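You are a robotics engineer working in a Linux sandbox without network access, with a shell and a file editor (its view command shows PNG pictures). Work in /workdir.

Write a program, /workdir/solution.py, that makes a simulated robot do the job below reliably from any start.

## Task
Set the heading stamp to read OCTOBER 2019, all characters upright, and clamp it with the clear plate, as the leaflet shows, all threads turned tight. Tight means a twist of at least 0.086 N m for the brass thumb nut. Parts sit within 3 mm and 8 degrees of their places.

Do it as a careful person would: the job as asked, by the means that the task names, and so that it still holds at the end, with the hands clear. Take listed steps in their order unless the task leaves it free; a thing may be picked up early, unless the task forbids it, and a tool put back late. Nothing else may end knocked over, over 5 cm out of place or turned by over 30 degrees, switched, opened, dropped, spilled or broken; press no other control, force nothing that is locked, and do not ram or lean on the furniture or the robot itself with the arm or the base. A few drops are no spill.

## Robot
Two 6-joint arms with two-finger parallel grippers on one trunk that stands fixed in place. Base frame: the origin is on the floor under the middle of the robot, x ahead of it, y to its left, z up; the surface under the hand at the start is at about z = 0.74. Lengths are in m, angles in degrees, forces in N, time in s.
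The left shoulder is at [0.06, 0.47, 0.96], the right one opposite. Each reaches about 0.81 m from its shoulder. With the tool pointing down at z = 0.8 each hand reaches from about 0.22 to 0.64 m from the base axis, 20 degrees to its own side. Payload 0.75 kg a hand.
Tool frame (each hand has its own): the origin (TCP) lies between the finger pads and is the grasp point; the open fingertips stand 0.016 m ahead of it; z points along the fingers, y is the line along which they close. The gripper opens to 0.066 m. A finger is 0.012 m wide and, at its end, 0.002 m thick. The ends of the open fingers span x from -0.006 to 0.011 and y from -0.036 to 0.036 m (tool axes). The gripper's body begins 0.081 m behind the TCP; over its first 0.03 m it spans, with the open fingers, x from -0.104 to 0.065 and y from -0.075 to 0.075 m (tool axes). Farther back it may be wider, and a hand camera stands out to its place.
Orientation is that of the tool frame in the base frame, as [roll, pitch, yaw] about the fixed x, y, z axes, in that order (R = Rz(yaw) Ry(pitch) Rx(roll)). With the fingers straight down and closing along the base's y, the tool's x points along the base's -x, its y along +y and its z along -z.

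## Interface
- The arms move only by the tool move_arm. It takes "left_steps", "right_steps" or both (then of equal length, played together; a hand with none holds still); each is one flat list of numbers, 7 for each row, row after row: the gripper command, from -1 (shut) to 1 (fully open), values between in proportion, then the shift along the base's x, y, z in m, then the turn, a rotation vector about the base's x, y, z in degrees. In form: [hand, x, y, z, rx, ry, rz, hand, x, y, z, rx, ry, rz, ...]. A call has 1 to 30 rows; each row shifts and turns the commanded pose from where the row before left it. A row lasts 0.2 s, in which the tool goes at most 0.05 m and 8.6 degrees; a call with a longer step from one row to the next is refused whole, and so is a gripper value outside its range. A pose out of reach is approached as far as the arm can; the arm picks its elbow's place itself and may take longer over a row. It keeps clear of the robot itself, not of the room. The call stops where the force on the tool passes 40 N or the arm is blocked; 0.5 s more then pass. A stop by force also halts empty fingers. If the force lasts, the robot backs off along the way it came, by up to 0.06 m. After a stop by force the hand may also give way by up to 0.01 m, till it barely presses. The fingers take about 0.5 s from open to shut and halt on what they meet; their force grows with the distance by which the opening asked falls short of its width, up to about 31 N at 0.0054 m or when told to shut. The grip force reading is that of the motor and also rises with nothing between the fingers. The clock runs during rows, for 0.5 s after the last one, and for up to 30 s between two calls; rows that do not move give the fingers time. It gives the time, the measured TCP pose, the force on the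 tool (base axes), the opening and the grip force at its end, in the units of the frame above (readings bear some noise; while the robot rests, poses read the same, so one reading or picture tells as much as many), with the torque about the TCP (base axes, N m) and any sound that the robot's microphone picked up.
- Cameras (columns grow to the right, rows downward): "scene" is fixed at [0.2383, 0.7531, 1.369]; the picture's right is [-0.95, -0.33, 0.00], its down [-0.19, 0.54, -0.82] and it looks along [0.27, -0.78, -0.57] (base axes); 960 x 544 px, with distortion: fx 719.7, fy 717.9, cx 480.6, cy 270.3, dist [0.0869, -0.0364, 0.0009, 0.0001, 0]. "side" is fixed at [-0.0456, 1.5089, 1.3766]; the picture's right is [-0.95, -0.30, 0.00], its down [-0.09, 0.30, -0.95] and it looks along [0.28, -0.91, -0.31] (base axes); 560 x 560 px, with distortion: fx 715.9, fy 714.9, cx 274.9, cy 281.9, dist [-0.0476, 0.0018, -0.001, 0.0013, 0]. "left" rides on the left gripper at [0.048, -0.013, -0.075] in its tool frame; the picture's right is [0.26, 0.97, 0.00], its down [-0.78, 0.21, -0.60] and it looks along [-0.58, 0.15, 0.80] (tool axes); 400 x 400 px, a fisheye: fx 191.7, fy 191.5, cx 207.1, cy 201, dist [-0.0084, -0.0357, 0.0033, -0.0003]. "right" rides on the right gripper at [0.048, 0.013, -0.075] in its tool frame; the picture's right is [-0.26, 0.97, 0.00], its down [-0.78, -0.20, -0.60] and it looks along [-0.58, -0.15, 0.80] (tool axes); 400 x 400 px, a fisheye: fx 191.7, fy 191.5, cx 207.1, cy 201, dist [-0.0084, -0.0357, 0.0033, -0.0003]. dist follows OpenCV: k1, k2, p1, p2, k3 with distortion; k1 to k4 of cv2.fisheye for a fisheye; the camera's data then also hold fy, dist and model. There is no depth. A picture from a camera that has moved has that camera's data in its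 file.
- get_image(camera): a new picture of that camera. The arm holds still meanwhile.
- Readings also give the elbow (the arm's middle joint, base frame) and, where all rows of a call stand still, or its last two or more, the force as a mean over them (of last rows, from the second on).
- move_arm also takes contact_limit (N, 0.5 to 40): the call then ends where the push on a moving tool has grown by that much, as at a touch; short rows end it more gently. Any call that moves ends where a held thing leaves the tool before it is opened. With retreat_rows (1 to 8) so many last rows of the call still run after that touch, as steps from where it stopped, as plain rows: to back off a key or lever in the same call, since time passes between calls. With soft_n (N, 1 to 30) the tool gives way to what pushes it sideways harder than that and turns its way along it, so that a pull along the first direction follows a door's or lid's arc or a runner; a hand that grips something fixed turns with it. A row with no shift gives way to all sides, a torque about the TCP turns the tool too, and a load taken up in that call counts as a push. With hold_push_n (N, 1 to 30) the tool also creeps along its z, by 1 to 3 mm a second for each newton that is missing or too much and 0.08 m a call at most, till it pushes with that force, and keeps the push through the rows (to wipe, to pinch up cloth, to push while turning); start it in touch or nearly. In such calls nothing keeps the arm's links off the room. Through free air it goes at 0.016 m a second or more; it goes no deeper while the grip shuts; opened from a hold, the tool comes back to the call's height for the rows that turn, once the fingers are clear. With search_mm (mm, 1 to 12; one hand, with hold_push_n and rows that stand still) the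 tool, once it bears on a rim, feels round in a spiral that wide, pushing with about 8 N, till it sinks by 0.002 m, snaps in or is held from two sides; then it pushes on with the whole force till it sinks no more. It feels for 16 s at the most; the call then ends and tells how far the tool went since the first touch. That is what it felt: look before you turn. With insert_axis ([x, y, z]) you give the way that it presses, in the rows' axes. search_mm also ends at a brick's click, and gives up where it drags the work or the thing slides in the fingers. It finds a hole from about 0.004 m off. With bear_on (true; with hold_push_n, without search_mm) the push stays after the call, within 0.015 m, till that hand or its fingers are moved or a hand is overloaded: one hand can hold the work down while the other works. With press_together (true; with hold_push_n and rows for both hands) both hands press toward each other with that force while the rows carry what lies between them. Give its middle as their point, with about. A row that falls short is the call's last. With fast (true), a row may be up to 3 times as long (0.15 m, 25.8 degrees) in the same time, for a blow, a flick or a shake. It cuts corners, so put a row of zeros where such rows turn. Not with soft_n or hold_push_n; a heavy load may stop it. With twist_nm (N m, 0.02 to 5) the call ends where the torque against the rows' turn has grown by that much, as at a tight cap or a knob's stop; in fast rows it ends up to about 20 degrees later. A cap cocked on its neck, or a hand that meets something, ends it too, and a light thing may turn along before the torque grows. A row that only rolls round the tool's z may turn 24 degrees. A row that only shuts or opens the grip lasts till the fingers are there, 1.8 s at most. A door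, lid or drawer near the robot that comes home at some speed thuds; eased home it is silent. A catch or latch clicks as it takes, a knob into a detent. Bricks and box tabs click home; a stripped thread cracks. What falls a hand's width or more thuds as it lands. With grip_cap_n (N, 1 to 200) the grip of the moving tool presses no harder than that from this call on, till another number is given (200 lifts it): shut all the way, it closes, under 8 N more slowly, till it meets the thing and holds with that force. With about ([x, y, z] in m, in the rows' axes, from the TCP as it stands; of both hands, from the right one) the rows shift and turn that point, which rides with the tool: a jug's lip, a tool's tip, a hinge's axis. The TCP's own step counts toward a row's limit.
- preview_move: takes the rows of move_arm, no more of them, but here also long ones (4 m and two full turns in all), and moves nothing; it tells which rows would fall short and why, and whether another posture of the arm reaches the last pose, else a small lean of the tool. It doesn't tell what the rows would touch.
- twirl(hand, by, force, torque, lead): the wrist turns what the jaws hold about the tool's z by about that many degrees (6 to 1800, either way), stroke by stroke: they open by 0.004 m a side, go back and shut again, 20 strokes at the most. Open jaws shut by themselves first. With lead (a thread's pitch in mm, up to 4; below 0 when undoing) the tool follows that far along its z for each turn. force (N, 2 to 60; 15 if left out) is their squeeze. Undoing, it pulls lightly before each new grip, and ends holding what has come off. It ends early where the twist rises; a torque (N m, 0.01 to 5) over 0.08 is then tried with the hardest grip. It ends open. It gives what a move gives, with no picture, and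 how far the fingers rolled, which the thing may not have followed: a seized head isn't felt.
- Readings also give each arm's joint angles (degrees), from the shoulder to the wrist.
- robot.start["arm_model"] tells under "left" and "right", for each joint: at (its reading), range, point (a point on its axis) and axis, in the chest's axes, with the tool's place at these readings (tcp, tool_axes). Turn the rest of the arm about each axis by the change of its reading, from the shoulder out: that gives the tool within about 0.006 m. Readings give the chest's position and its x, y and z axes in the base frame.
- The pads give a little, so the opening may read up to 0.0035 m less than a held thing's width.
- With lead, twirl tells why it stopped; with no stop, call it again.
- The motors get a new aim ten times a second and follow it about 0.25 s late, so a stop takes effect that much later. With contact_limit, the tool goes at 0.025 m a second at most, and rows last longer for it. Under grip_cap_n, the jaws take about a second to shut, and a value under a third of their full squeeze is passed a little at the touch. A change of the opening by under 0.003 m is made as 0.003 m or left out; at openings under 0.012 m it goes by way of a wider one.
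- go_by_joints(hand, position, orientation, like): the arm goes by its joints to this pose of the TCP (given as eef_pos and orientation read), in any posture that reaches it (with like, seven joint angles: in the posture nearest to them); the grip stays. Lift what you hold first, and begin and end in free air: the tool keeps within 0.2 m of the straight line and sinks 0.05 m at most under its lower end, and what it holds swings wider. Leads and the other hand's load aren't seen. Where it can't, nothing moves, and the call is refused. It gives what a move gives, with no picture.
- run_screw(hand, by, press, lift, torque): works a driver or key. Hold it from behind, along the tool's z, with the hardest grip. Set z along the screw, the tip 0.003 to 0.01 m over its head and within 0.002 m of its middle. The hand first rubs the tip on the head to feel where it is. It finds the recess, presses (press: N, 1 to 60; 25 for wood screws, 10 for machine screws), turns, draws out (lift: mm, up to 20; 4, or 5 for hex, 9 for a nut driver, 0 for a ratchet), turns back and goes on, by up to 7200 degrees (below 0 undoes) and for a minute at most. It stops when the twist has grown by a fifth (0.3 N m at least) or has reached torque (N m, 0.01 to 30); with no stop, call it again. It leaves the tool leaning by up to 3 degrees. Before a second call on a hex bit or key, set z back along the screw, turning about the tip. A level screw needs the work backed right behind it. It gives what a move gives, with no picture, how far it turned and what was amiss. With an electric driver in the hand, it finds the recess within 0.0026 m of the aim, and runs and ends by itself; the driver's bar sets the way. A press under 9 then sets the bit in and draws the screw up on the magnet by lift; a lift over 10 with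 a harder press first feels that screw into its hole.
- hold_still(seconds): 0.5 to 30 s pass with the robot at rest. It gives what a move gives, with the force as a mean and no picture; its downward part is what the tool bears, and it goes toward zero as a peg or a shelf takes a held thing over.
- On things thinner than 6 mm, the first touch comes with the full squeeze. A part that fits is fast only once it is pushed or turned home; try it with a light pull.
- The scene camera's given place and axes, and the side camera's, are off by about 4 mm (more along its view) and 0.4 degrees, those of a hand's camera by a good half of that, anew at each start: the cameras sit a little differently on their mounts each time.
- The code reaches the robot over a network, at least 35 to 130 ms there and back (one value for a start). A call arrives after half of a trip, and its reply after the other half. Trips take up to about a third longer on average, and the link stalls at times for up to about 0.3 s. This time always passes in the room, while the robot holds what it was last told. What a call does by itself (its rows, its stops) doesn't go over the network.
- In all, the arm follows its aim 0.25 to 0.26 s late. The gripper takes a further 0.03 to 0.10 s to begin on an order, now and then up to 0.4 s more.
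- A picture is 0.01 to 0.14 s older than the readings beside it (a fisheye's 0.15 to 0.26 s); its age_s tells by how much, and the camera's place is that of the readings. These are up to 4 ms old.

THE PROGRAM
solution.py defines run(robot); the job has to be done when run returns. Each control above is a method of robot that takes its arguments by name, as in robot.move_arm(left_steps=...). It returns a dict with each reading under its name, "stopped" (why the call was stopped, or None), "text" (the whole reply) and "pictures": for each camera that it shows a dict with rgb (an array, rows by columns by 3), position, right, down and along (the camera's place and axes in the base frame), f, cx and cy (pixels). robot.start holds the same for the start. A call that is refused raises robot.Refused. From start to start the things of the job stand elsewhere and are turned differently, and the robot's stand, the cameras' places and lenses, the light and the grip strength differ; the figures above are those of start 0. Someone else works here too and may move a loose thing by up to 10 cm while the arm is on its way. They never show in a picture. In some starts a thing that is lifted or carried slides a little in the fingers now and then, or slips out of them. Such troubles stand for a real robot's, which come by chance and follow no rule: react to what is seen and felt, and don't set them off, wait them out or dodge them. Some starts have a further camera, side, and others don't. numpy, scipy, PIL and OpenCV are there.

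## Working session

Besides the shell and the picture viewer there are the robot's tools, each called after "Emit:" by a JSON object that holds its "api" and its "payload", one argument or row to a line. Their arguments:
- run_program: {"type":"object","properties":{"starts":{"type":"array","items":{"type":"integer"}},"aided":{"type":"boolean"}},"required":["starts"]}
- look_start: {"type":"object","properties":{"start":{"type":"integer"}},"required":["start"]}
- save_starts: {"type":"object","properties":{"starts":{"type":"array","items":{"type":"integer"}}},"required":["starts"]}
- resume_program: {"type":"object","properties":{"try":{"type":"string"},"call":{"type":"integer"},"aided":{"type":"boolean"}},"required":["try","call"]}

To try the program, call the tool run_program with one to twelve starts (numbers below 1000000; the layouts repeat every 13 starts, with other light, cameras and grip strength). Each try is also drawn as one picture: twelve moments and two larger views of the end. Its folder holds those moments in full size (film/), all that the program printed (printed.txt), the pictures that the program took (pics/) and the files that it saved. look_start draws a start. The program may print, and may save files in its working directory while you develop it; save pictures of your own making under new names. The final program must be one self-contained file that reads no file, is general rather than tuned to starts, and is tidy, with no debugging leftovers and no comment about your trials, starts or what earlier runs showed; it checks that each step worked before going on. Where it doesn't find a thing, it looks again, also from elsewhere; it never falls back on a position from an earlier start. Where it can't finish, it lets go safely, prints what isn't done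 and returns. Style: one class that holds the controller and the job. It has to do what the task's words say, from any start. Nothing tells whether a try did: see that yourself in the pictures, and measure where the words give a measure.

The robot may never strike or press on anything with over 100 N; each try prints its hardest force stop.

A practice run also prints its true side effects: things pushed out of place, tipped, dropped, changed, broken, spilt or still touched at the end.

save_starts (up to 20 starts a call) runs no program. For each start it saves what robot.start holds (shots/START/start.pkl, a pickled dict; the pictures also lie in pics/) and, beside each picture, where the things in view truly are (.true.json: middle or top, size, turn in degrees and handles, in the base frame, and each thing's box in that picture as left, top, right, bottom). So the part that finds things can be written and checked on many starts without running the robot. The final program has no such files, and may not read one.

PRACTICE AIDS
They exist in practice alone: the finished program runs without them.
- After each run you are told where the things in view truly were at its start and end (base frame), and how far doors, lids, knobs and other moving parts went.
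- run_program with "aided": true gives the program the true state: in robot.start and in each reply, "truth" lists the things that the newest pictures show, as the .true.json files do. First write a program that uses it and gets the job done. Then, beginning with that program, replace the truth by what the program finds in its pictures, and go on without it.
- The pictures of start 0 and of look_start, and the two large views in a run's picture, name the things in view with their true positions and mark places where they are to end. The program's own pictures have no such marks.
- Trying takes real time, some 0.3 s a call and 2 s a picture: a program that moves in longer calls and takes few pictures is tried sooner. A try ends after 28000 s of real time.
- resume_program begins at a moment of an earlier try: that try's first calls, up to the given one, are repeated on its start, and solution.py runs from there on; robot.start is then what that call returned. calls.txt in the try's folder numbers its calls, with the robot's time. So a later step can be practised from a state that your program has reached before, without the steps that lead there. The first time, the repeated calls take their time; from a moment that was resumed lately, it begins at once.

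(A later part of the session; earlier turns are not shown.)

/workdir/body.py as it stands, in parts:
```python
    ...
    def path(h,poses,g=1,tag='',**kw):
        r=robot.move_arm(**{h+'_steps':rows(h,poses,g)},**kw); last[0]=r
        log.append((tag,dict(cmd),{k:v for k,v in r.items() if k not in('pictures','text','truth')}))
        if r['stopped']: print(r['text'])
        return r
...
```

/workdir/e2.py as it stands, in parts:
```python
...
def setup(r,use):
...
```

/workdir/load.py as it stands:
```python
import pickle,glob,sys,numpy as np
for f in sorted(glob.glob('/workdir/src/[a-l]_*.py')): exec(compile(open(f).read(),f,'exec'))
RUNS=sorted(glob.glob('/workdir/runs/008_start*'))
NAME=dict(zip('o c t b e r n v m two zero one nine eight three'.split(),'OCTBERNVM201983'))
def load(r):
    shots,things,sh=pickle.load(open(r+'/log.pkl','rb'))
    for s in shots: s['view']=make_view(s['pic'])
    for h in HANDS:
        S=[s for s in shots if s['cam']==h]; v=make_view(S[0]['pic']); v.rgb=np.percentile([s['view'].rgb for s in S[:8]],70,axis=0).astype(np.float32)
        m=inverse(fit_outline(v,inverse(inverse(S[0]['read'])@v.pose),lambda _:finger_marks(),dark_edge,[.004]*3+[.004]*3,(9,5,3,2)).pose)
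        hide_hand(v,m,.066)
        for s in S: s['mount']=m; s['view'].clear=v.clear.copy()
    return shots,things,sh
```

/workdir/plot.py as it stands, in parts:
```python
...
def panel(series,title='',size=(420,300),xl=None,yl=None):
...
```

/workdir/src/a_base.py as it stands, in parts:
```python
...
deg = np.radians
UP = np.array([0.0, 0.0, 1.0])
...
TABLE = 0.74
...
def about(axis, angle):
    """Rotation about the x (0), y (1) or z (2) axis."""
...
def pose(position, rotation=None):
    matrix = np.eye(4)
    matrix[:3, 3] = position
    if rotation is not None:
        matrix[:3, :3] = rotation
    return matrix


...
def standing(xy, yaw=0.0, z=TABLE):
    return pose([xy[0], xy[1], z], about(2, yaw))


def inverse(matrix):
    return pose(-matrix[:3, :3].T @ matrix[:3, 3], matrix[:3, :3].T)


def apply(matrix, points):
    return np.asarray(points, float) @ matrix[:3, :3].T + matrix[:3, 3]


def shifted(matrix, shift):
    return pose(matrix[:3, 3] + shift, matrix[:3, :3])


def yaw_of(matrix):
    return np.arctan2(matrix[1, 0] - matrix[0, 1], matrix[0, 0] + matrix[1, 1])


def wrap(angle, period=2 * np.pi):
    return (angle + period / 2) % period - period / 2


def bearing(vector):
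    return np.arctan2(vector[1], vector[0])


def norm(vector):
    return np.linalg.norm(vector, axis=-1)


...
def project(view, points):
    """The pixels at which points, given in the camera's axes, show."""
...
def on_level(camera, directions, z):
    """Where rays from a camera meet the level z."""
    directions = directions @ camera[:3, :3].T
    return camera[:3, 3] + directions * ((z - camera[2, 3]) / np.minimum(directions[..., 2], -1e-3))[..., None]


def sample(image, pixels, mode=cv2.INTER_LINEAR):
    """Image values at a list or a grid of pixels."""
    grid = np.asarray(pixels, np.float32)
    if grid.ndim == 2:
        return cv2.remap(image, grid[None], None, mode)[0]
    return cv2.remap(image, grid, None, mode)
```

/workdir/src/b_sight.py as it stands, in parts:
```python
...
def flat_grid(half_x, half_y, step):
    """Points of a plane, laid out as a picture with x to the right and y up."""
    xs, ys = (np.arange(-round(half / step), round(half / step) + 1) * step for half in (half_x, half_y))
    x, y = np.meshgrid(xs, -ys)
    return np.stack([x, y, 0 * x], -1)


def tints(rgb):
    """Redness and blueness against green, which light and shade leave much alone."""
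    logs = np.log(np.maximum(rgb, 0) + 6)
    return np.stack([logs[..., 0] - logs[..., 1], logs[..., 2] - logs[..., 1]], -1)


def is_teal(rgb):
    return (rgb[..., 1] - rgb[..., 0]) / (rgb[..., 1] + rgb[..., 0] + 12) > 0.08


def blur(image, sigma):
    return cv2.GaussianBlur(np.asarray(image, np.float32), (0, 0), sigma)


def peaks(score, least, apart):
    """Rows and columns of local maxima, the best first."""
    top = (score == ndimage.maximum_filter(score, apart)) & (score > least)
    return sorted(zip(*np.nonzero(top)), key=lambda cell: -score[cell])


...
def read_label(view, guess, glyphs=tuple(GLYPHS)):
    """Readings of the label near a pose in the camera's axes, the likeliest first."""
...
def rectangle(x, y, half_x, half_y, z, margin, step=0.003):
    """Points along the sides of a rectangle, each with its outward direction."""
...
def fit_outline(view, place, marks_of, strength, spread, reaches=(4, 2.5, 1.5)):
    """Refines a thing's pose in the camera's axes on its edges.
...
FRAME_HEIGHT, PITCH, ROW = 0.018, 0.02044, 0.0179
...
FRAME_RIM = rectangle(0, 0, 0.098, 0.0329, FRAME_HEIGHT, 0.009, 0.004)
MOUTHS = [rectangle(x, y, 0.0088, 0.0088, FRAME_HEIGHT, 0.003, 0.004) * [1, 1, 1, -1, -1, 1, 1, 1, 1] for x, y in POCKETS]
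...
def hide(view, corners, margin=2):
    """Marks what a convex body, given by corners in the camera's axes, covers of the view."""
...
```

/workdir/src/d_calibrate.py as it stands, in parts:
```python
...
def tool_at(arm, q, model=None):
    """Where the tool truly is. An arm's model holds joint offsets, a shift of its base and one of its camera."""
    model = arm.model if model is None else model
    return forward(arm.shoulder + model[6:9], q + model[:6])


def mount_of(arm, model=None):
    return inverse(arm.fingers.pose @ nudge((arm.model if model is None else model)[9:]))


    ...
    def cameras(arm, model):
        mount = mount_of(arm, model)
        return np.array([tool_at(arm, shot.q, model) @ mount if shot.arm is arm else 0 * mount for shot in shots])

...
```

View /workdir/view/p.png

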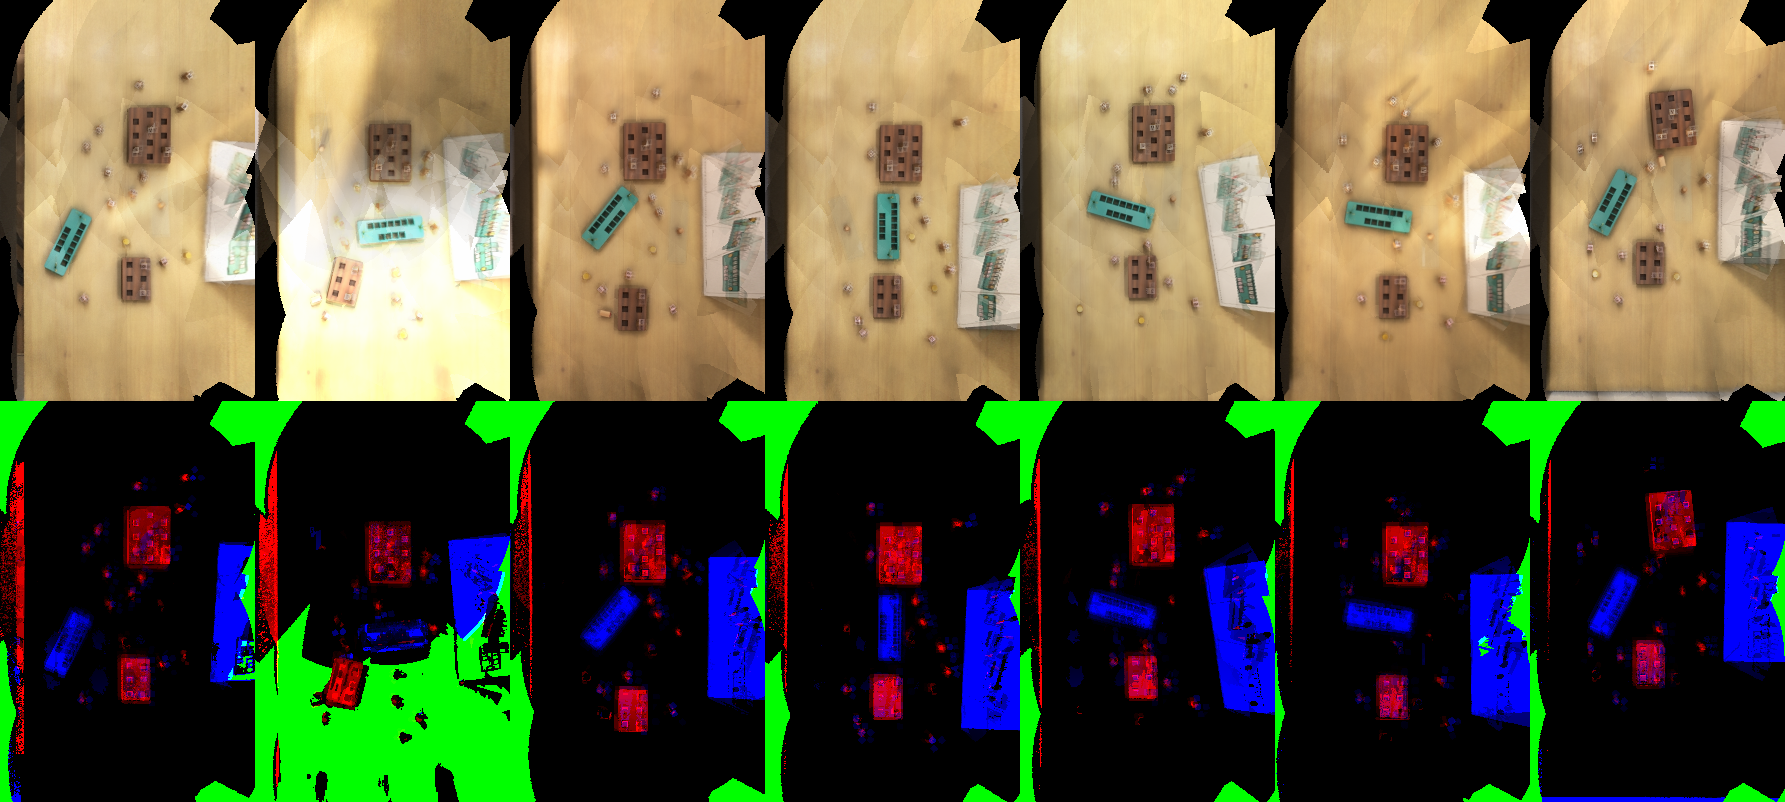

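```bash
cd /workdir; cat > src/c_find.py <<'E'


# ---------------------------------------------------------------- finding things

PEG_HALF, PEG_HEIGHT, RUBBER = 0.008, 0.033, 0.003
NUT_RADIUS, NUT_HEIGHT = 0.009, 0.014
KNOB_RADIUS, KNOB_HEIGHT, SHEET = 0.0075, 0.026, 0.003
STUD_X, STUD_HEIGHT, RACK_HEIGHT, RACK_FLOOR = 0.085, 0.05, 0.018, 0.008
BODIES = {  # boxes in each thing's own axes: at the middle of its top, for the frame of its foot
    "peg": [((-PEG_HALF, -PEG_HALF, -PEG_HEIGHT), (PEG_HALF, PEG_HALF, 0))],
    "nut": [((-NUT_RADIUS, -NUT_RADIUS, -NUT_HEIGHT), (NUT_RADIUS, NUT_RADIUS, 0))],
    "plate": [((-KNOB_RADIUS, -KNOB_RADIUS, -KNOB_HEIGHT), (KNOB_RADIUS, KNOB_RADIUS, 0)),
              ((-0.095, -0.028, -KNOB_HEIGHT), (0.095, 0.028, SHEET - KNOB_HEIGHT))],
    "frame": [((-0.098, -0.033, 0), (0.098, 0.033, FRAME_HEIGHT))]
    + [((x - 0.003, -0.003, 0), (x + 0.003, 0.003, STUD_HEIGHT)) for x in (-STUD_X, STUD_X)],
}


def make_thing(kind, place, boxes=None, **more):
    return SimpleNamespace(kind=kind, pose=place, boxes=np.array(boxes or BODIES[kind], float), **more)


def corners_of(box):
    return np.array(list(itertools.product(*np.transpose(box))))


def distance_to(thing, points):
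    """How far points are from a thing; below zero inside it."""
    local = apply(inverse(thing.pose), points)[..., None, :]
    gaps = np.maximum(thing.boxes[:, 0] - local, local - thing.boxes[:, 1])
    return (norm(np.maximum(gaps, 0)) + np.minimum(gaps.max(-1), 0)).min(-1)


def is_lying(thing):
    return thing.pose[2, 2] < 0.5


def from_above(view, camera, z, step=0.001, distance=0.27):
    """The picture laid onto the level z: its points, colours, and where it shows them well."""
    points = flat_grid(0.22, 0.22, step) + [camera[0, 3], camera[1, 3], z]
    local = apply(inverse(camera), points)
    pixels = project(view, local)
    shown = (sample(view.clear, pixels, cv2.INTER_NEAREST) > 0) & (local[..., 2] > 0)
    shown &= norm(local) < min(distance, (camera[2, 3] - z) / 0.6)
    return points, sample(view.rgb, pixels), shown


def stands_out(values, shown, inner, outer):
    """By how much a spot of the inner size exceeds its surround, sizes in cells."""
    weights = shown.astype(np.float32)
    sums = [[cv2.boxFilter(np.float32(layer), -1, (size, size), normalize=False) for size in (inner, inner + 4, outer)]
            for layer in (values * weights, weights)]
    (spot, near, far), (spot_area, near_area, far_area) = sums
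    return (spot / inner ** 2 - (far - near) / (far_area - near_area + 1)) * (spot_area > 0.95 * inner ** 2)


def find_labels(view, camera):
    """Readings of all labels on standing pegs, with poses in the camera's axes."""
    points, rgb, shown = from_above(view, camera, TABLE + PEG_HEIGHT + 0.003)
    paper = cv2.morphologyEx(np.log(rgb[..., 2] + 6), cv2.MORPH_CLOSE, np.ones((5, 5)))
    found = []
    for cell in peaks(stands_out(paper, shown, 11, 27), 0.15, 15)[:30]:
        readings = read_label(view, inverse(camera) @ pose(points[cell]))
        if readings and readings[0].score > 0.75 and readings[0].whole > 0.75:
            place = readings[0].pose[:3, 3]
            if abs(apply(camera, place)[2] - points[cell][2]) < 0.02 and all(
                    norm(other[0].pose[:3, 3] - place) > 0.01 for other in found):
                found.append(readings)
    return found


def blob_rectangles(mask, points, least_area):
    """The pose and half sizes of the smallest rectangle round each large patch, its long side along x."""
    patches, count = ndimage.label(mask)
    cell, found = abs(points[0, 1, 0] - points[0, 0, 0]), []
    for patch in range(1, count + 1):
        inside = points[patches == patch]
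        if len(inside) * cell ** 2 > least_area:
            middle, sizes, angle = cv2.minAreaRect(np.float32(inside[:, :2]))
            found.append((standing(middle, deg(angle + 90 * (sizes[0] < sizes[1]))), np.sort(sizes)[::-1] / 2))
    return found


def tidied(mask, fill, trim):
    mask = cv2.morphologyEx(np.uint8(mask), cv2.MORPH_CLOSE, np.ones((fill, fill)))
    return cv2.morphologyEx(mask, cv2.MORPH_OPEN, cv2.getStructuringElement(cv2.MORPH_ELLIPSE, (trim, trim))) > 0


def find_furniture(sights):
    """The racks (dark wood) and the leaflet (paler than the table), from many views and their cameras."""
    points = flat_grid(0.35, 0.6, 0.003) + [0.55, -0.05, TABLE]
    votes = np.zeros((2, 2) + points.shape[:2])
    for (view, camera), (k, height) in itertools.product(sights, enumerate((RACK_HEIGHT, 0))):
        local = apply(inverse(camera), points + UP * height)
        pixels = project(view, local)
        rgb, shown = sample(view.rgb, pixels), sample(view.clear, pixels, cv2.INTER_NEAREST) * (norm(local) < 0.4)
        looks = np.dstack([tints(rgb), np.log(rgb[..., 1] + 6)])
        red, blue, light = np.moveaxis(looks - np.median(looks[(shown > 0) & (points[..., 0] < 0.66)], 0), -1, 0)
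        weight = shown * ((camera[2, 3] - TABLE) / norm(local)) ** 4 * (1 if height else rgb[..., 1] < 250)
        like = (red - 0.15 * light > 0.25) & (light < -0.15) if height else (blue > 0.2) & ~is_teal(rgb)
        votes[k] += [weight * like, weight]
    dark, pale = votes[:, 0] / (votes[:, 1] + 0.01)
    things = [make_thing("rack", place, [((*(-half - 0.001), 0), (*(half + 0.001), RACK_HEIGHT))])
              for place, half in blob_rectangles(tidied(dark > 0.3, 3, 13), points, 0.005)]
    patches, count = ndimage.label(tidied(pale > 0.5, 3, 13))
    sheet = patches == 1 + np.argmax([np.sum(patches == patch + 1) for patch in range(count)] or [0])
    rows = np.nonzero(sheet.any(1))[0]
    if len(rows) > 40:
        x, y = points[rows, sheet[rows].argmax(1), :2].T
        slope = np.median((x[20:] - x[:-20]) / (y[20:] - y[:-20]))
        edge = standing([np.percentile(x - slope * (y - y.mean()), 25), y.mean()], -np.arctan(slope))
        half = max(0.24, 0.45 - np.ptp(y) / 2)
        things.append(make_thing("leaflet", edge @ pose([0, 0, 0], about(1, deg(25))), [((0, -half, 0), (0.2, half, 0.31))]))
    return things


def fit_on_table(view, camera, place, marks_of, strength, spread, reaches):
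    """Fits a thing that rests as place says but for a shift and a turn along the table; poses in the base frame."""
    along = np.abs(place[2, :3]) < 0.5
    spreads = np.r_[np.where(along, spread[0], 0.0003), np.where(along, 0.002, spread[1])]
    fit = fit_outline(view, inverse(camera) @ place, marks_of, strength, spreads, reaches)
    found = camera @ fit.pose
    fit.pose = pose([*found[:2, 3], place[2, 3]], about(2, yaw_of(found @ inverse(place))) @ place[:3, :3])
    return fit


def fit_frame(view, camera, place, filled=(), reaches=(5, 3, 2, 1.5)):
    marks = np.vstack([FRAME_RIM] + [mouth for k, mouth in enumerate(MOUTHS) if k not in filled])
    return fit_on_table(view, camera, place, lambda _: marks, teal_edge, (0.01, 0.1), reaches)


def frame_guesses(view, camera):
    points, rgb, shown = from_above(view, camera, TABLE + FRAME_HEIGHT, 0.002, 0.33)
    return [place @ pose([0, 0, 0], about(2, turn))
            for place, half in blob_rectangles(tidied(is_teal(rgb) & shown, 5, 1), points, 0.004)
            if 0.085 < half[0] < 0.112 and 0.027 < half[1] < 0.045 for turn in (0, np.pi)]


def cylinder(radius, height):
    """The edges that show of an upright cylinder."""
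    def marks_of(place):
        eye = inverse(place)[:3, 3]
        half = np.arccos(min(1.0, radius / norm(eye[:2])))
        spots = [(angle, 0, False) for angle in deg(np.arange(0, 360, 12))]
        if height * norm(eye[:2]) / eye[2] > 0.003:
            spots += [(angle, height, False) for angle in np.linspace(-0.7, 0.7, 5) * half]
            spots += [(side * half, share * height, True) for side in (-1, 1) for share in (0.3, 0.55, 0.8)]
        outs = [about(2, bearing(eye) + angle) for angle, _, _ in spots]
        return np.array([np.r_[radius * out[:, 0] - UP * depth, out[:, 0], out[:, 2 if upright else 1]]
                         for out, (_, depth, upright) in zip(outs, spots)])
    return marks_of


def block(box, step=0.003):
    """The edges that show of a box."""
    box = np.array(box)

    def marks_of(place):
        eye, marks = inverse(place)[:3, 3], []
        for axis, first, second in itertools.product(range(3), (0, 1), (0, 1)):
            faces = (((axis + 1) % 3, first), ((axis + 2) % 3, second))
            point, out = box.mean(0), np.zeros(3)
            for k, side in faces:
                point[k], out[k] = box[side, k], 2 * side - 1
            if max((eye - point)[k] * out[k] for k, _ in faces) > 0:
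                for point[axis] in np.arange(box[0, axis] + step * 0.7, box[1, axis] - step / 2, step):
                    marks.append(np.r_[point, out, np.eye(3)[axis]])
        return np.array(marks)
    return marks_of


def any_edge(inside, outside, change):
    return norm(change) / (1.5 + 0.012 * norm(outside))


WOOD = block(((-PEG_HALF, -PEG_HALF, RUBBER - PEG_HEIGHT), (PEG_HALF, PEG_HALF, 0)))
PLATE_RIM = rectangle(0, 0, 0.095, 0.028, SHEET - KNOB_HEIGHT, 0.008)


def fit_round(view, camera, xy, radius, height):
    starts = [standing(xy + shift, z=TABLE + height) for shift in 0.002 * np.array([[0, 0], [1, 0], [-1, 0], [0, 1], [0, -1]])]
    return max((fit_on_table(view, camera, start, cylinder(radius, height), any_edge, (0.003, 0.001), (3, 2, 1.2))
                for start in starts), key=lambda fit: fit.score)


def tint_at(view, camera, points):
    """Tints at points of the base frame, NaN where they don't show."""
    pixels = project(view, apply(inverse(camera), points))
    return np.where(sample(view.clear, pixels, cv2.INTER_NEAREST)[..., None] > 0, tints(sample(view.rgb, pixels)), np.nan)


def fit_plate(view, camera, knob):
    """Turns the plate about its knob till its bluish sheet fits; gives the pose and the step of tint at its rim."""
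    def step_at(yaw, gap):
        place = knob @ pose([0, 0, 0], about(2, yaw))
        inside, outside = (tint_at(view, camera, apply(place, PLATE_RIM[:, :3] + side * gap * PLATE_RIM[:, 3:6])) for side in (-1, 1))
        return np.nansum(np.clip((inside - outside) @ [-0.7, 1], -0.15, 0.15)) / (np.sum(~np.isnan(inside + outside)) / 2 + 20)

    yaw = max(deg(np.arange(0, 180, 2)), key=lambda yaw: step_at(yaw, 0.003))
    near = yaw + deg(np.arange(-3, 3.1, 0.25))
    steps = np.array([step_at(yaw, 0.0015) + step_at(yaw, 0.0025) for yaw in near]) / 2
    return knob @ pose([0, 0, 0], about(2, np.average(near, weights=np.exp((steps - steps.max()) / 0.004)))), steps.max()


def lying(middle, heading):
    """The pose of a peg on its side whose label faces the heading."""
    return standing(middle, heading, TABLE + PEG_HALF) @ pose([(PEG_HEIGHT - RUBBER) / 2, 0, 0], about(1, np.pi / 2))


def fit_lying(view, camera, xy):
    """Fits a peg on its side; the rubber end is the redder one."""
    def fit_from(place):
        return fit_on_table(view, camera, place, WOOD, any_edge, (0.004, 0.2), (4, 2.5, 1.2))

    def middle_of(fit):
        return apply(fit.pose, [0, 0, (RUBBER - PEG_HEIGHT) / 2])[:2]

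    fit = max((fit_from(lying(xy, heading)) for heading in deg(np.arange(0, 180, 15))), key=lambda fit: fit.score)
    heading = bearing(fit.pose[:3, 2])
    fit = max((fit_from(lying(middle_of(fit) + shift * fit.pose[:2, 2], heading)) for shift in (-0.004, 0, 0.004)),
              key=lambda fit: fit.score)
    options = [lying(middle_of(fit), bearing(fit.pose[:3, 2]) + turn) for turn in (0, np.pi)]
    rubber = [[-0.0065, y, z - PEG_HEIGHT] for y in (-0.004, 0, 0.004) for z in (0.0005, 0.0015)]
    redness = [np.nansum(tint_at(view, camera, apply(place, rubber))[:, 0]) / len(rubber) for place in options]
    fit.pose, fit.sure = options[int(np.argmax(redness))], abs(redness[0] - redness[1])
    return fit


def find_loose(view, camera, known):
    """Nuts, the plate and pegs on their sides, away from the known things."""
    masked = SimpleNamespace(**{**vars(view), "clear": view.clear.copy()})
    for thing in known:
        for box in thing.boxes:
            corners = apply(inverse(camera) @ thing.pose, corners_of(box + [[-0.002], [0.002]]))
            if thing.kind != "leaflet" and norm(corners).min() < 0.35:
                hide(masked, corners, 1)
    points, rgb, shown = from_above(masked, camera, TABLE + 0.014)
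    for thing in known:
        if thing.kind == "leaflet":
            shown &= apply(inverse(thing.pose), points)[..., 0] < -0.004
    red, blue = np.moveaxis(tints(rgb), -1, 0)
    brass, wood = stands_out(-blue - red, shown, 13, 35), stands_out(red + 0.15 * blue, shown, 13, 41)
    found = []
    for cell in peaks(brass, 0.15, 21)[:4]:
        fit = fit_round(view, camera, points[cell][:2], NUT_RADIUS, NUT_HEIGHT)
        found.append(make_thing("nut", fit.pose, score=fit.score, info=(brass[cell],)))
    for cell in peaks(wood, 0.04, 31)[:5]:
        if brass[cell] > 0.15:
            continue
        foot = on_level(camera, apply(inverse(camera), points[cell]), TABLE + 0.016)
        knob, peg = fit_round(view, camera, foot[:2], KNOB_RADIUS, KNOB_HEIGHT), fit_lying(view, camera, points[cell][:2])
        place, step = fit_plate(masked, camera, knob.pose)
        found.append(make_thing("plate", place, score=knob.score, info=(wood[cell], step, peg.score)))
        found.append(make_thing("peg", peg.pose, score=peg.score, info=(wood[cell], step, knob.score, peg.sure)))
    return found
E
python3 - <<'E'
import re
p='/workdir/src/b_sight.py'; s=open(p).read()
s=re.sub(r'def fit_frame\(.*?\n\n\n','',s,flags=re.S,count=1)
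open(p,'w').write(s)
E
cat > e4.py <<'E'
from e2 import *
from plot import *
import multiprocessing as mp
cv2.setNumThreads(1)
def work(r):
    arms,SH,T,tracks,P,wrong,things=setup(r,lambda s:True); t0=time.time()
    cam=lambda s:tool_at(s.arm,s.q)@mount_of(s.arm)
    known=find_furniture([(s.view,cam(s)) for s in SH.values() if s.tag=='survey'])
    txt=r[-2:]+' '+str([(t.kind,t.pose[:2,3].round(3),t.boxes[0,1,:2].round(3)) for t in known])
    A=np.array([p[:2,3] for p in P.values()]);B=np.array([T[k]['centre'][:2] for k in P]); M=cv2.estimateAffinePartial2D(np.float32(A*1e3),np.float32(B*1e3))[0]
    tow=lambda p:M[:,:2]@p[:2]+M[:,2]/1e3; rot=np.arctan2(M[1,0],M[0,0])
    FF=[max([fit_frame(s.view,cam(s),g) for g in G],key=lambda f:f.hits) for s in SH.values() if (G:=frame_guesses(s.view,cam(s)))]
    f=max(FF,key=lambda f:f.hits); txt+='\n frames '+' '.join('%d/%.2f/%.1f/%.1f'%(g.hits,g.score,1e3*norm(g.pose[:2,3]-f.pose[:2,3]),np.degrees(wrap(yaw_of(g.pose)-yaw_of(f.pose)))) for g in FF)
    known+=[make_thing('frame',f.pose)]+[make_thing('peg',p) for p in P.values()]
    out=[]
    for i,s in SH.items():
        for t in find_loose(s.view,cam(s),known):
            c=tow(apply(t.pose,[0,0,-.0165*(t.kind=='peg')])); n=min(things,key=lambda x:norm(c-x['centre'][:2]))
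            out.append(dict(r=r[-2:],i=i,t=t,n=n,e=c-n['centre'][:2],d=norm(t.pose[:3,3]-cam(s)[:3,3]),yaw=np.degrees(rot+(bearing(t.pose[:3,2]) if t.kind=='peg' else yaw_of(t.pose)))))
    print(txt,round((time.time()-t0)/len(SH),2),flush=True)
    return out
with mp.Pool(2) as p: pickle.dump(sum(p.map(work,RUNS),[]),open('loose.pkl','wb'))
E
OMP_NUM_THREADS=1 python3 e4.py; cat > e5.py <<'E'
from load import *
from plot import *
np.set_printoptions(precision=2,suppress=True,linewidth=190)
O=pickle.load(open('loose.pkl','rb'))
def cls(o):
    n=o['n']; return 'junk' if norm(o['e'])>.02 else 'nut' if 'nut' in n['name'] else 'plate' if 'plate' in n['name'] else 'peg' if n['tilt']>45 else 'other'
ims=[]
for k,idx in (('nut',[0]),('plate',[0,1,2]),('peg',[0,3])):
    for j in idx:
        S=[[o for o in O if o['t'].kind==k and (cls(o)==k)==b] for b in (1,0)]
        ims.append(panel([([o['t'].info[j] for o in s],[o['t'].score for o in s]) for s in S if s],f'{k} info{j} vs score'))
    S=[o for o in O if o['t'].kind==k==cls(o)]
    ims.append(panel([([o['d'] for o in S],[norm(o['e'])*1e3 for o in S])],k+' err vs dist',yl=(0,6)))
    if k!='nut': print(k,np.array([wrap(o['yaw']-o['n']['yaw'],180 if k=='plate' else 360) for o in S]).round(1))
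sheet(ims,3,'p')
E
python3 e5.py
```

```text
26 [('rack', array([0.56, 0.14]), array([0.09, 0.07])), ('rack', array([ 0.53, -0.28]), array([0.07, 0.04])), ('leaflet', array([ 0.76, -0.09]), array([0.2 , 0.25]))]
 frames 284/0.92/0.0/0.0 219/0.73/0.5/0.3 231/0.80/0.3/-0.1 257/0.83/0.3/-0.1 246/0.84/0.2/-0.1 0.28
27 [('rack', array([0.5 , 0.12]), array([0.05, 0.05])), ('rack', array([ 0.39, -0.29]), array([0.07, 0.04])), ('leaflet', array([ 0.71, -0.01]), array([0.2, 0.3]))]
 frames 191/0.62/3.3/0.4 276/0.93/0.0/0.0 213/0.78/1.9/-0.7 148/0.53/1.6/-0.1 186/0.60/1.7/-0.0 175/0.60/1.6/-0.3 186/0.60/1.2/0.3 0.47
30 [('rack', array([0.52, 0.09]), array([0.09, 0.07])), ('rack', array([ 0.48, -0.37]), array([0.07, 0.05])), ('leaflet', array([ 0.71, -0.13]), array([0.2 , 0.24]))]
 frames 261/0.84/0.5/0.1 139/0.64/21.2/0.3 274/0.89/0.0/0.0 190/0.68/9.4/-180.0 266/0.92/1.1/-0.2 216/0.72/0.3/-0.1 214/0.73/0.5/-0.0 204/0.66/0.8/0.1 218/0.74/0.8/-0.0 0.27
31 [('rack', array([0.52, 0.09]), array([0.09, 0.07])), ('rack', array([ 0.49, -0.34]), array([0.07, 0.04])), ('leaflet', array([ 0.71, -0.22]), array([0.2 , 0.24]))]
 frames 236/0.89/0.2/-0.0 266/0.94/0.0/0.0 210/0.71/0.2/-0.0 209/0.71/0.3/-0.1 216/0.72/0.5/-0.2 195/0.67/0.6/-0.2 176/0.71/1.1/-0.2 0.23
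32 [('rack', array([0.51, 0.15]), array([0.09, 0.07])), ('rack', array([ 0.48, -0.28]), array([0.07, 0.05])), ('leaflet', array([ 0.7 , -0.16]), array([0.2 , 0.24]))]
 frames 234/0.78/19.8/0.2 161/0.73/9.7/180.0 285/0.96/0.8/0.2 247/0.83/0.8/0.1 272/0.94/0.4/0.0 297/0.96/0.0/0.0 236/0.76/0.7/0.2 211/0.75/0.2/-0.1 207/0.70/0.7/0.2 208/0.67/0.5/0.1 0.15
38 [('rack', array([0.55, 0.19]), array([0.09, 0.07])), ('rack', array([ 0.47, -0.23]), array([0.07, 0.05])), ('leaflet', array([ 0.7 , -0.02]), array([0.2 , 0.24]))]
 frames 272/0.94/1.0/-0.2 286/0.93/0.0/0.0 277/0.90/1.3/0.2 285/0.96/1.5/0.2 272/0.93/1.1/0.0 212/0.72/1.0/-0.1 213/0.72/1.2/-0.0 216/0.75/1.1/-0.0 242/0.78/1.0/0.0 0.21
34 [('rack', array([0.51, 0.09]), array([0.09, 0.07])), ('rack', array([ 0.47, -0.34]), array([0.07, 0.04])), ('leaflet', array([ 0.71, -0.18]), array([0.2 , 0.24]))]
 frames 180/0.58/20.0/-0.1 229/0.87/0.4/-0.0 281/0.95/0.0/0.0 276/0.89/0.4/-0.0 194/0.84/0.2/0.1 247/0.83/0.5/0.0 244/0.83/0.0/0.0 267/0.86/0.2/0.1 250/0.87/0.1/0.1 0.23
plate [ -2.3  -7.5  -8.3   3.4   1.    8.   13.7   6.8  13.1  15.2   9.1  -6.7  -1.   -0.5  -0.6  -0.5  -0.4   0.4  -1.9   1.1   0.5   0.2   0.2  -0.3 -26.    0.1  -0.6  -0.5  -0.2  -0.6  -0.3
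  -6.6  -3.2  -1.5   0.7  -2.5  -0.9  -3.6  -1.3   0.6 -13.6   3.1   0.7   0.    0.3  -5.8   5.1  -1.9   6.4  -3.7  12.    1.    6.4   2.3   0.1   6.4  -0.   -0.    2.6  -2.1  -5.6   0.6
  12.5   0.9   0.1   0.9  -0. ]
peg [ 165.2 -173.1  -38.8 -171.6   58.2   84.3 -179.4   88.7   82.4  163.4  159.2  -86.8   69.8   25.8   49.6  -86.1   86.7   88.1  107.5  159.3    5.1 -167.2  103.1  167.2 -131.3   14.5  -11.7
   53.1 -167.3  160.4    9.3 -166.8  -79.4   50.1 -122.2 -166.6  -78.9  145.5   -7.2 -166.6   13.1]
```

View /workdir/view/p.png

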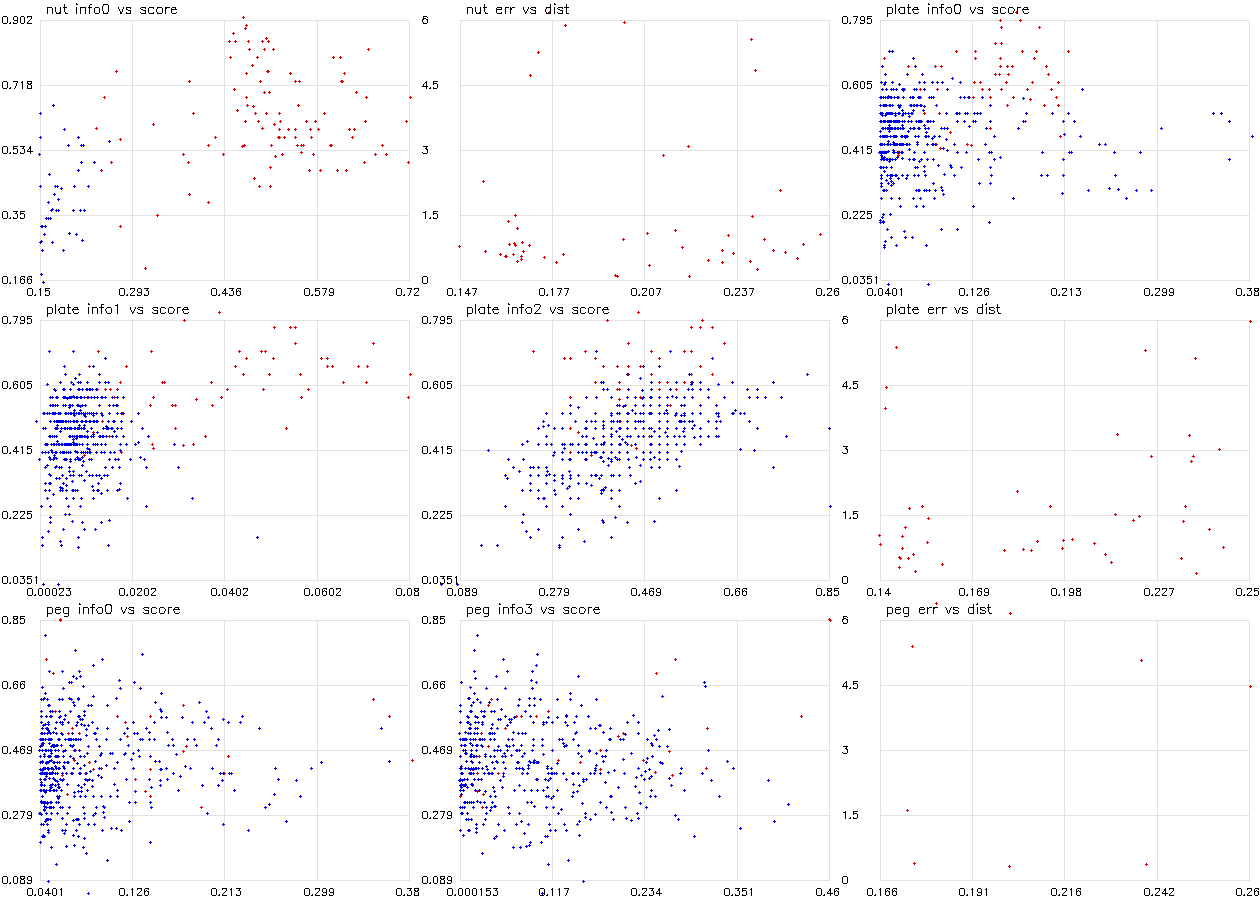

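```bash
cd /workdir; python3 - <<'E'
p='/workdir/src/c_find.py'; s=open(p).read()
i=s.index("def cylinder(radius, height):")
s=s[:i]+'''def cylinder(radius, height):
    return np.array([[*(radius * about(2, angle)[:2, 0]), z] for angle in deg(np.arange(0, 360, 15)) for z in (0, -height)])


SHAPES = {  # convex parts, each with how strongly it shows the thing's tint
    "nut": [(cylinder(NUT_RADIUS, NUT_HEIGHT), 1.0)],
    "plate": [(cylinder(KNOB_RADIUS, KNOB_HEIGHT - SHEET), 1.0)],
    "peg": [(corners_of(((-PEG_HALF, -PEG_HALF, RUBBER - PEG_HEIGHT), (PEG_HALF, PEG_HALF, 0))), 1.0),
            (corners_of(((-0.007, -0.007, -PEG_HEIGHT), (0.007, 0.007, RUBBER - PEG_HEIGHT))), 2.2),
            (corners_of(((-0.0075, -0.0075, 0), (0.0075, 0.0075, 0.0001))), -0.2)],
}
PLATE_RIM = rectangle(0, 0, 0.095, 0.028, SHEET - KNOB_HEIGHT, 0.008)


def brass_tint(rgb):
    return tints(rgb) @ [-0.5, -1]


def wood_tint(rgb):
    return tints(rgb) @ [1, 0.15]


def match_shape(view, camera, kind, places, reach=0.01):
    """Shifts a thing along the table till its silhouette matches its tint in the picture; gives score and pose."""
    middle = apply(places[0], SHAPES[kind][0][0].mean(0))
    half, step, eye = 0.03 if kind == "peg" else 0.022, 0.0005, camera[:3, 3]
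    pixels = project(view, apply(inverse(camera), flat_grid(half + reach, half + reach, step) + middle))
    shown = sample(view.clear, pixels, cv2.INTER_NEAREST) > 0
    if shown.mean() < 0.3:
        return 0.0, places[0]
    tint = (brass_tint if kind == "nut" else wood_tint)(sample(view.rgb, pixels))
    tint = np.float32(np.where(shown, tint, np.percentile(tint[shown], 40)))
    best = (-1.0, places[0])
    for place in places:
        model = np.zeros((2 * round(half / step) + 1,) * 2, np.float32)
        local_eye = apply(inverse(place), eye)
        for points, value in sorted(SHAPES[kind], key=lambda part: part[0][:, 2].mean() * np.sign(local_eye[2] + PEG_HEIGHT * (value > 2))):
            flat = on_level(pose(eye), apply(place, points) - eye, middle[2]) - middle
            cv2.fillConvexPoly(model, cv2.convexHull(np.int32(np.round((flat[:, :2] * [1, -1] + half) / step * 16))), value, shift=4)
        match = cv2.matchTemplate(tint, blur(model, 14 * norm(middle - eye)), cv2.TM_CCOEFF_NORMED)
        match = cv2.resize(match, None, fx=3, fy=3, interpolation=cv2.INTER_CUBIC)
        _, score, _, cell = cv2.minMaxLoc(match)
        if score > best[0]:
            best = score, shifted(place, [*((np.array(cell) - (len(match) - 1) / 2) * step / 3 * [1, -1]), 0])
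    return best


def lying(middle, heading):
    """The pose of a peg on its side whose label faces the heading."""
    return standing(middle, heading, TABLE + PEG_HALF) @ pose([(PEG_HEIGHT - RUBBER) / 2, 0, 0], about(1, np.pi / 2))


def fit_lying(view, camera, xy):
    headings = deg(np.arange(0, 360, 15))
    for reach in (0.01, 0.003):
        score, place = match_shape(view, camera, "peg", [lying(xy, heading) for heading in headings], reach)
        xy, headings = apply(place, [0, 0, (RUBBER - PEG_HEIGHT) / 2]), bearing(place[:3, 2]) + deg(np.arange(-12, 13, 2))
    return score, place


def fit_round(view, camera, kind, xy):
    place = standing(xy, z=TABLE + (NUT_HEIGHT if kind == "nut" else KNOB_HEIGHT))
    return match_shape(view, camera, kind, [match_shape(view, camera, kind, [place])[1]], 0.003)


def fit_plate(view, camera, knob):
    """Turns the plate about its knob till its bluish sheet fits; gives the step of tint at its rim and the pose."""
    def step_at(yaw, gap):
        place = inverse(camera) @ knob @ pose([0, 0, 0], about(2, yaw))
        pixels = [project(view, apply(place, PLATE_RIM[:, :3] + side * gap * PLATE_RIM[:, 3:6])) for side in (-1, 1)]
        inside, outside = (tints(sample(view.rgb, at)) for at in pixels)
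        shown = np.all([sample(view.clear, at, cv2.INTER_NEAREST) for at in pixels], 0)
        return np.clip((inside - outside) @ [-0.7, 1], -0.15, 0.15)[shown].sum() / (shown.sum() + 20)

    yaw = max(deg(np.arange(0, 180, 2)), key=lambda yaw: step_at(yaw, 0.003))
    near = yaw + deg(np.arange(-3, 3.1, 0.25))
    steps = np.array([step_at(yaw, 0.0015) + step_at(yaw, 0.0025) for yaw in near]) / 2
    return steps.max(), knob @ pose([0, 0, 0], about(2, np.average(near, weights=np.exp((steps - steps.max()) / 0.004))))


def without(view, camera, things):
    """The view with these things marked as not clear."""
    view = SimpleNamespace(**{**vars(view), "clear": view.clear.copy()})
    for thing in things:
        for box in thing.boxes:
            corners = apply(inverse(camera) @ thing.pose, corners_of(box + [[-0.0025], [0.0025]]))
            if thing.kind != "leaflet" and norm(corners).min() < 0.35:
                hide(view, corners, 1)
    return view


def find_loose(view, camera, known):
    """Nuts, the plate and pegs on their sides, away from the known things."""
    view = without(view, camera, known)
    points, rgb, shown = from_above(view, camera, TABLE + 0.012)
    for thing in known:
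        if thing.kind == "leaflet":
            shown &= apply(inverse(thing.pose), points)[..., 0] < -0.004
    brass, wood = stands_out(brass_tint(rgb), shown, 13, 35), stands_out(wood_tint(rgb), shown, 13, 41)
    found = []
    for cell in peaks(brass, 0.15, 21)[:4]:
        score, place = fit_round(view, camera, "nut", points[cell])
        found.append(make_thing("nut", place, score=score, info=(brass[cell],)))
    for cell in peaks(wood, 0.04, 31)[:5]:
        if brass[cell] > 0.15:
            continue
        (round_score, knob), (long_score, peg) = fit_round(view, camera, "plate", points[cell]), fit_lying(view, camera, points[cell])
        step, place = fit_plate(view, camera, knob)
        found.append(make_thing("plate", place, score=round_score, info=(wood[cell], step, long_score)))
        found.append(make_thing("peg", peg, score=long_score, info=(wood[cell], step, 0, round_score)))
    return found
'''
open(p,'w').write(s)
E
sed -i "s/print(txt,round/print(r[-2:],round/" e4.py; OMP_NUM_THREADS=1 python3 e4.py; python3 e5.py
```

```text
plate [ -2.3  -7.5  -8.3   3.4   1.    8.   13.7   6.8  13.1  15.2   9.1  -6.7  -1.   -0.5  -0.6  -0.5  -0.4   0.4  -1.9   1.1   0.5   0.2   0.2  -0.3 -26.    0.1  -0.6  -0.5  -0.2  -0.6  -0.3
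  -6.6  -3.2  -1.5   0.7  -2.5  -0.9  -3.6  -1.3   0.6 -13.6   3.1   0.7   0.    0.3  -5.8   5.1  -1.9   6.4  -3.7  12.    1.    6.4   2.3   0.1   6.4  -0.   -0.    2.6  -2.1  -5.6   0.6
  12.5   0.9   0.1   0.9  -0. ]
peg [ 165.2 -173.1  -38.8 -171.6   58.2   84.3 -179.4   88.7   82.4  163.4  159.2  -86.8   69.8   25.8   49.6  -86.1   86.7   88.1  107.5  159.3    5.1 -167.2  103.1  167.2 -131.3   14.5  -11.7
   53.1 -167.3  160.4    9.3 -166.8  -79.4   50.1 -122.2 -166.6  -78.9  145.5   -7.2 -166.6   13.1]multiprocessing.pool.RemoteTraceback: 
"""
Traceback (most recent call last):
  File "/workdir/e4.py", line 17, in work
    for t in find_loose(s.view,cam(s),known):
             ~~~~~~~~~~^^^^^^^^^^^^^^^^^^^^^
  File "/workdir/src/c_find.py", line 245, in find_loose
    (round_score, knob), (long_score, peg) = fit_round(view, camera, "plate", points[cell]), fit_lying(view, camera, points[cell])
                                             ~~~~~~~~~^^^^^^^^^^^^^^^^^^^^^^^^^^^^^^^^^^^^^
  File "/workdir/src/c_find.py", line 201, in fit_round
    return match_shape(view, camera, kind, [match_shape(view, camera, kind, [place])[1]], 0.003)
                                            ~~~~~~~~~~~^^^^^^^^^^^^^^^^^^^^^^^^^^^^^
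  File "/workdir/src/c_find.py", line 175, in match_shape
    for points, value in sorted(SHAPES[kind], key=lambda part: part[0][:, 2].mean() * np.sign(local_eye[2] + PEG_HEIGHT * (value > 2))):
                         ~~~~~~^^^^^^^^^^^^^^^^^^^^^^^^^^^^^^^^^^^^^^^^^^^^^^^^^^^^^^^^^^^^^^^^^^^^^^^^^^^^^^^^^^^^^^^^^^^^^^^^^^^^^^^^
  File "/workdir/src/c_find.py", line 175, in <lambda>
    for points, value in sorted(SHAPES[kind], key=lambda part: part[0][:, 2].mean() * np.sign(local_eye[2] + PEG_HEIGHT * (value > 2))):
                                                                                                                           ^^^^^
NameError: cannot access free variable 'value' where it is not associated with a value in enclosing scope. Did you mean: 'False'?
"""

The above exception was the direct cause of the following exception:

Traceback (most recent call last):
  File "/workdir/e4.py", line 22, in <module>
    with mp.Pool(2) as p: pickle.dump(sum(p.map(work,RUNS),[]),open('loose.pkl','wb'))
                                          ~~~~~^^^^^^^^^^^
NameError: cannot access free variable 'value' where it is not associated with a value in enclosing scope
```

```bash
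cd /workdir; python3 - <<'E'
p='/workdir/src/c_find.py'; s=open(p).read()
s=s.replace('''        local_eye = apply(inverse(place), eye)
        for points, value in sorted(SHAPES[kind], key=lambda part: part[0][:, 2].mean() * np.sign(local_eye[2] + PEG_HEIGHT * (value > 2))):''','''        for points, value in sorted(SHAPES[kind], key=lambda part: -norm(apply(place, part[0].mean(0)) - eye)):''')
open(p,'w').write(s)
E
OMP_NUM_THREADS=1 python3 e4.py; python3 e5.py
```

```text
26 0.15
27 0.23
30 0.15
31 0.13
32 0.1
34 0.12
38 0.11
plate [ -1.3  -3.3  -0.7   1.5   0.9   0.7  25.8   1.7  -0.2  -0.6   3.3  -5.8  -1.1  -0.8  -0.8  -0.6  -0.6   0.4  -1.    3.    0.4   0.2   0.2  -0.3   2.3   3.8  -0.5  -0.5   0.   -0.5  -0.2
  -7.   -4.3   9.    3.3  -0.3  -0.3  -1.1  -0.9   0.7  14.2   4.    0.6   0.    0.4  -7.8   4.3  -2.  -67.8  -8.   12.9   1.6   0.3   1.7   2.5  10.6   0.   -0.1   0.6  -1.2   0.6  -0.2
   0.1   0.    0. ]
peg [-162.3  117.7 -156.3 -152.3 -169.3  120.7  104.7   95.7  119.7   84.7   71.7  -90.3   68.7   97.7  -90.3  110.7   96.7   92.7   88.7   92.7   -0.6 -167.6 -143.6 -163.6 -163.6  -20.6    7.4
 -165.6 -165.6 -165.6   10.4 -167.6 -139.6   -6.6 -169.6  177.4 -100.6   46.4   42.4]
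```

View /workdir/view/p.png

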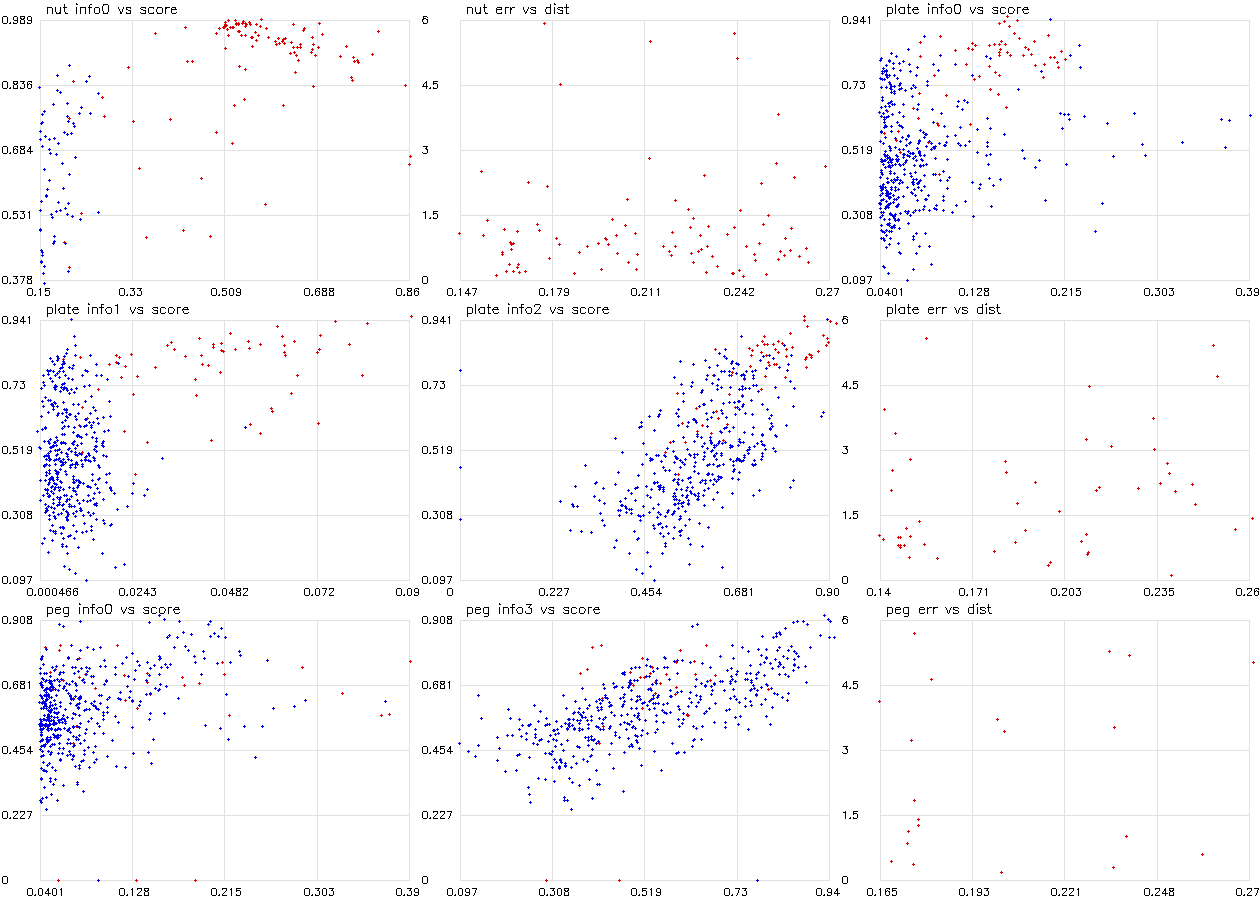

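```bash
cd /workdir; cat > e6.py <<'E'
from e2 import *
import os
def data():
    if os.path.exists('cal.pkl'): return pickle.load(open('cal.pkl','rb'))
    D={}
    for r in RUNS:
        arms,SH,T,tracks,P,wrong,things=setup(r,lambda s:True)
        cam=lambda s:tool_at(s.arm,s.q)@mount_of(s.arm)
        known=find_furniture([(s.view,cam(s)) for s in SH.values() if s.tag=='survey'])
        A=np.array([p[:2,3] for p in P.values()]);B=np.array([T[k]['centre'][:2] for k in P]); M=cv2.estimateAffinePartial2D(np.float32(B*1e3),np.float32(A*1e3))[0]
        for t in things: t['at']=M[:,:2]@t['centre'][:2]+M[:,2]/1e3; t['turn']=deg(t['yaw'])+np.arctan2(M[1,0],M[0,0])
        f=max([fit_frame(s.view,cam(s),g) for s in SH.values() for g in frame_guesses(s.view,cam(s))],key=lambda f:f.hits)
        known+=[make_thing('frame',f.pose)]+[make_thing('peg',p) for p in P.values()]
        for s in SH.values(): s.view.rgb=s.view.rgb.astype(np.uint8)
        D[r[-2:]]=([(s.view,cam(s),s.tag) for s in SH.values()],known,things)
    pickle.dump(D,open('cal.pkl','wb')); return D
D=data()
for S,_,_ in D.values():
    for v,_,_ in S: v.rgb=v.rgb.astype(np.float32)
E
cat > t.py <<'E'
from e6 import *
from plot import *
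ims=[]
for r,(S,known,things) in D.items():
    for t in things:
        ly=t['name'].endswith('peg') and t['tilt']>45
        if not(ly and r!='27' or 'plate' in t['name']): continue
        c=np.array([*t['at'],.752]); n=0
        for v,C,tag in sorted(S,key=lambda s:norm(s[1][:3,3]-c)):
            px=project(v,apply(inverse(C),flat_grid(.03,.03,.0005)+c))
            if sample(v.clear,px,0).mean()<.9 or (tag=='survey' and not ly): continue
            rgb=sample(v.rgb,px,cv2.INTER_CUBIC); T=tints(rgb); T-=np.median(T,(0,1))
            ims.append(np.vstack([rgb,(128+T[...,:1]*400).repeat(3,2),(128+T[...,1:]*400).repeat(3,2)])); n+=1
            if n>=(5 if ly else 2): break
sheet(ims[:26],13,'p')
E
python3 t.py
```

```text
(no output)
```

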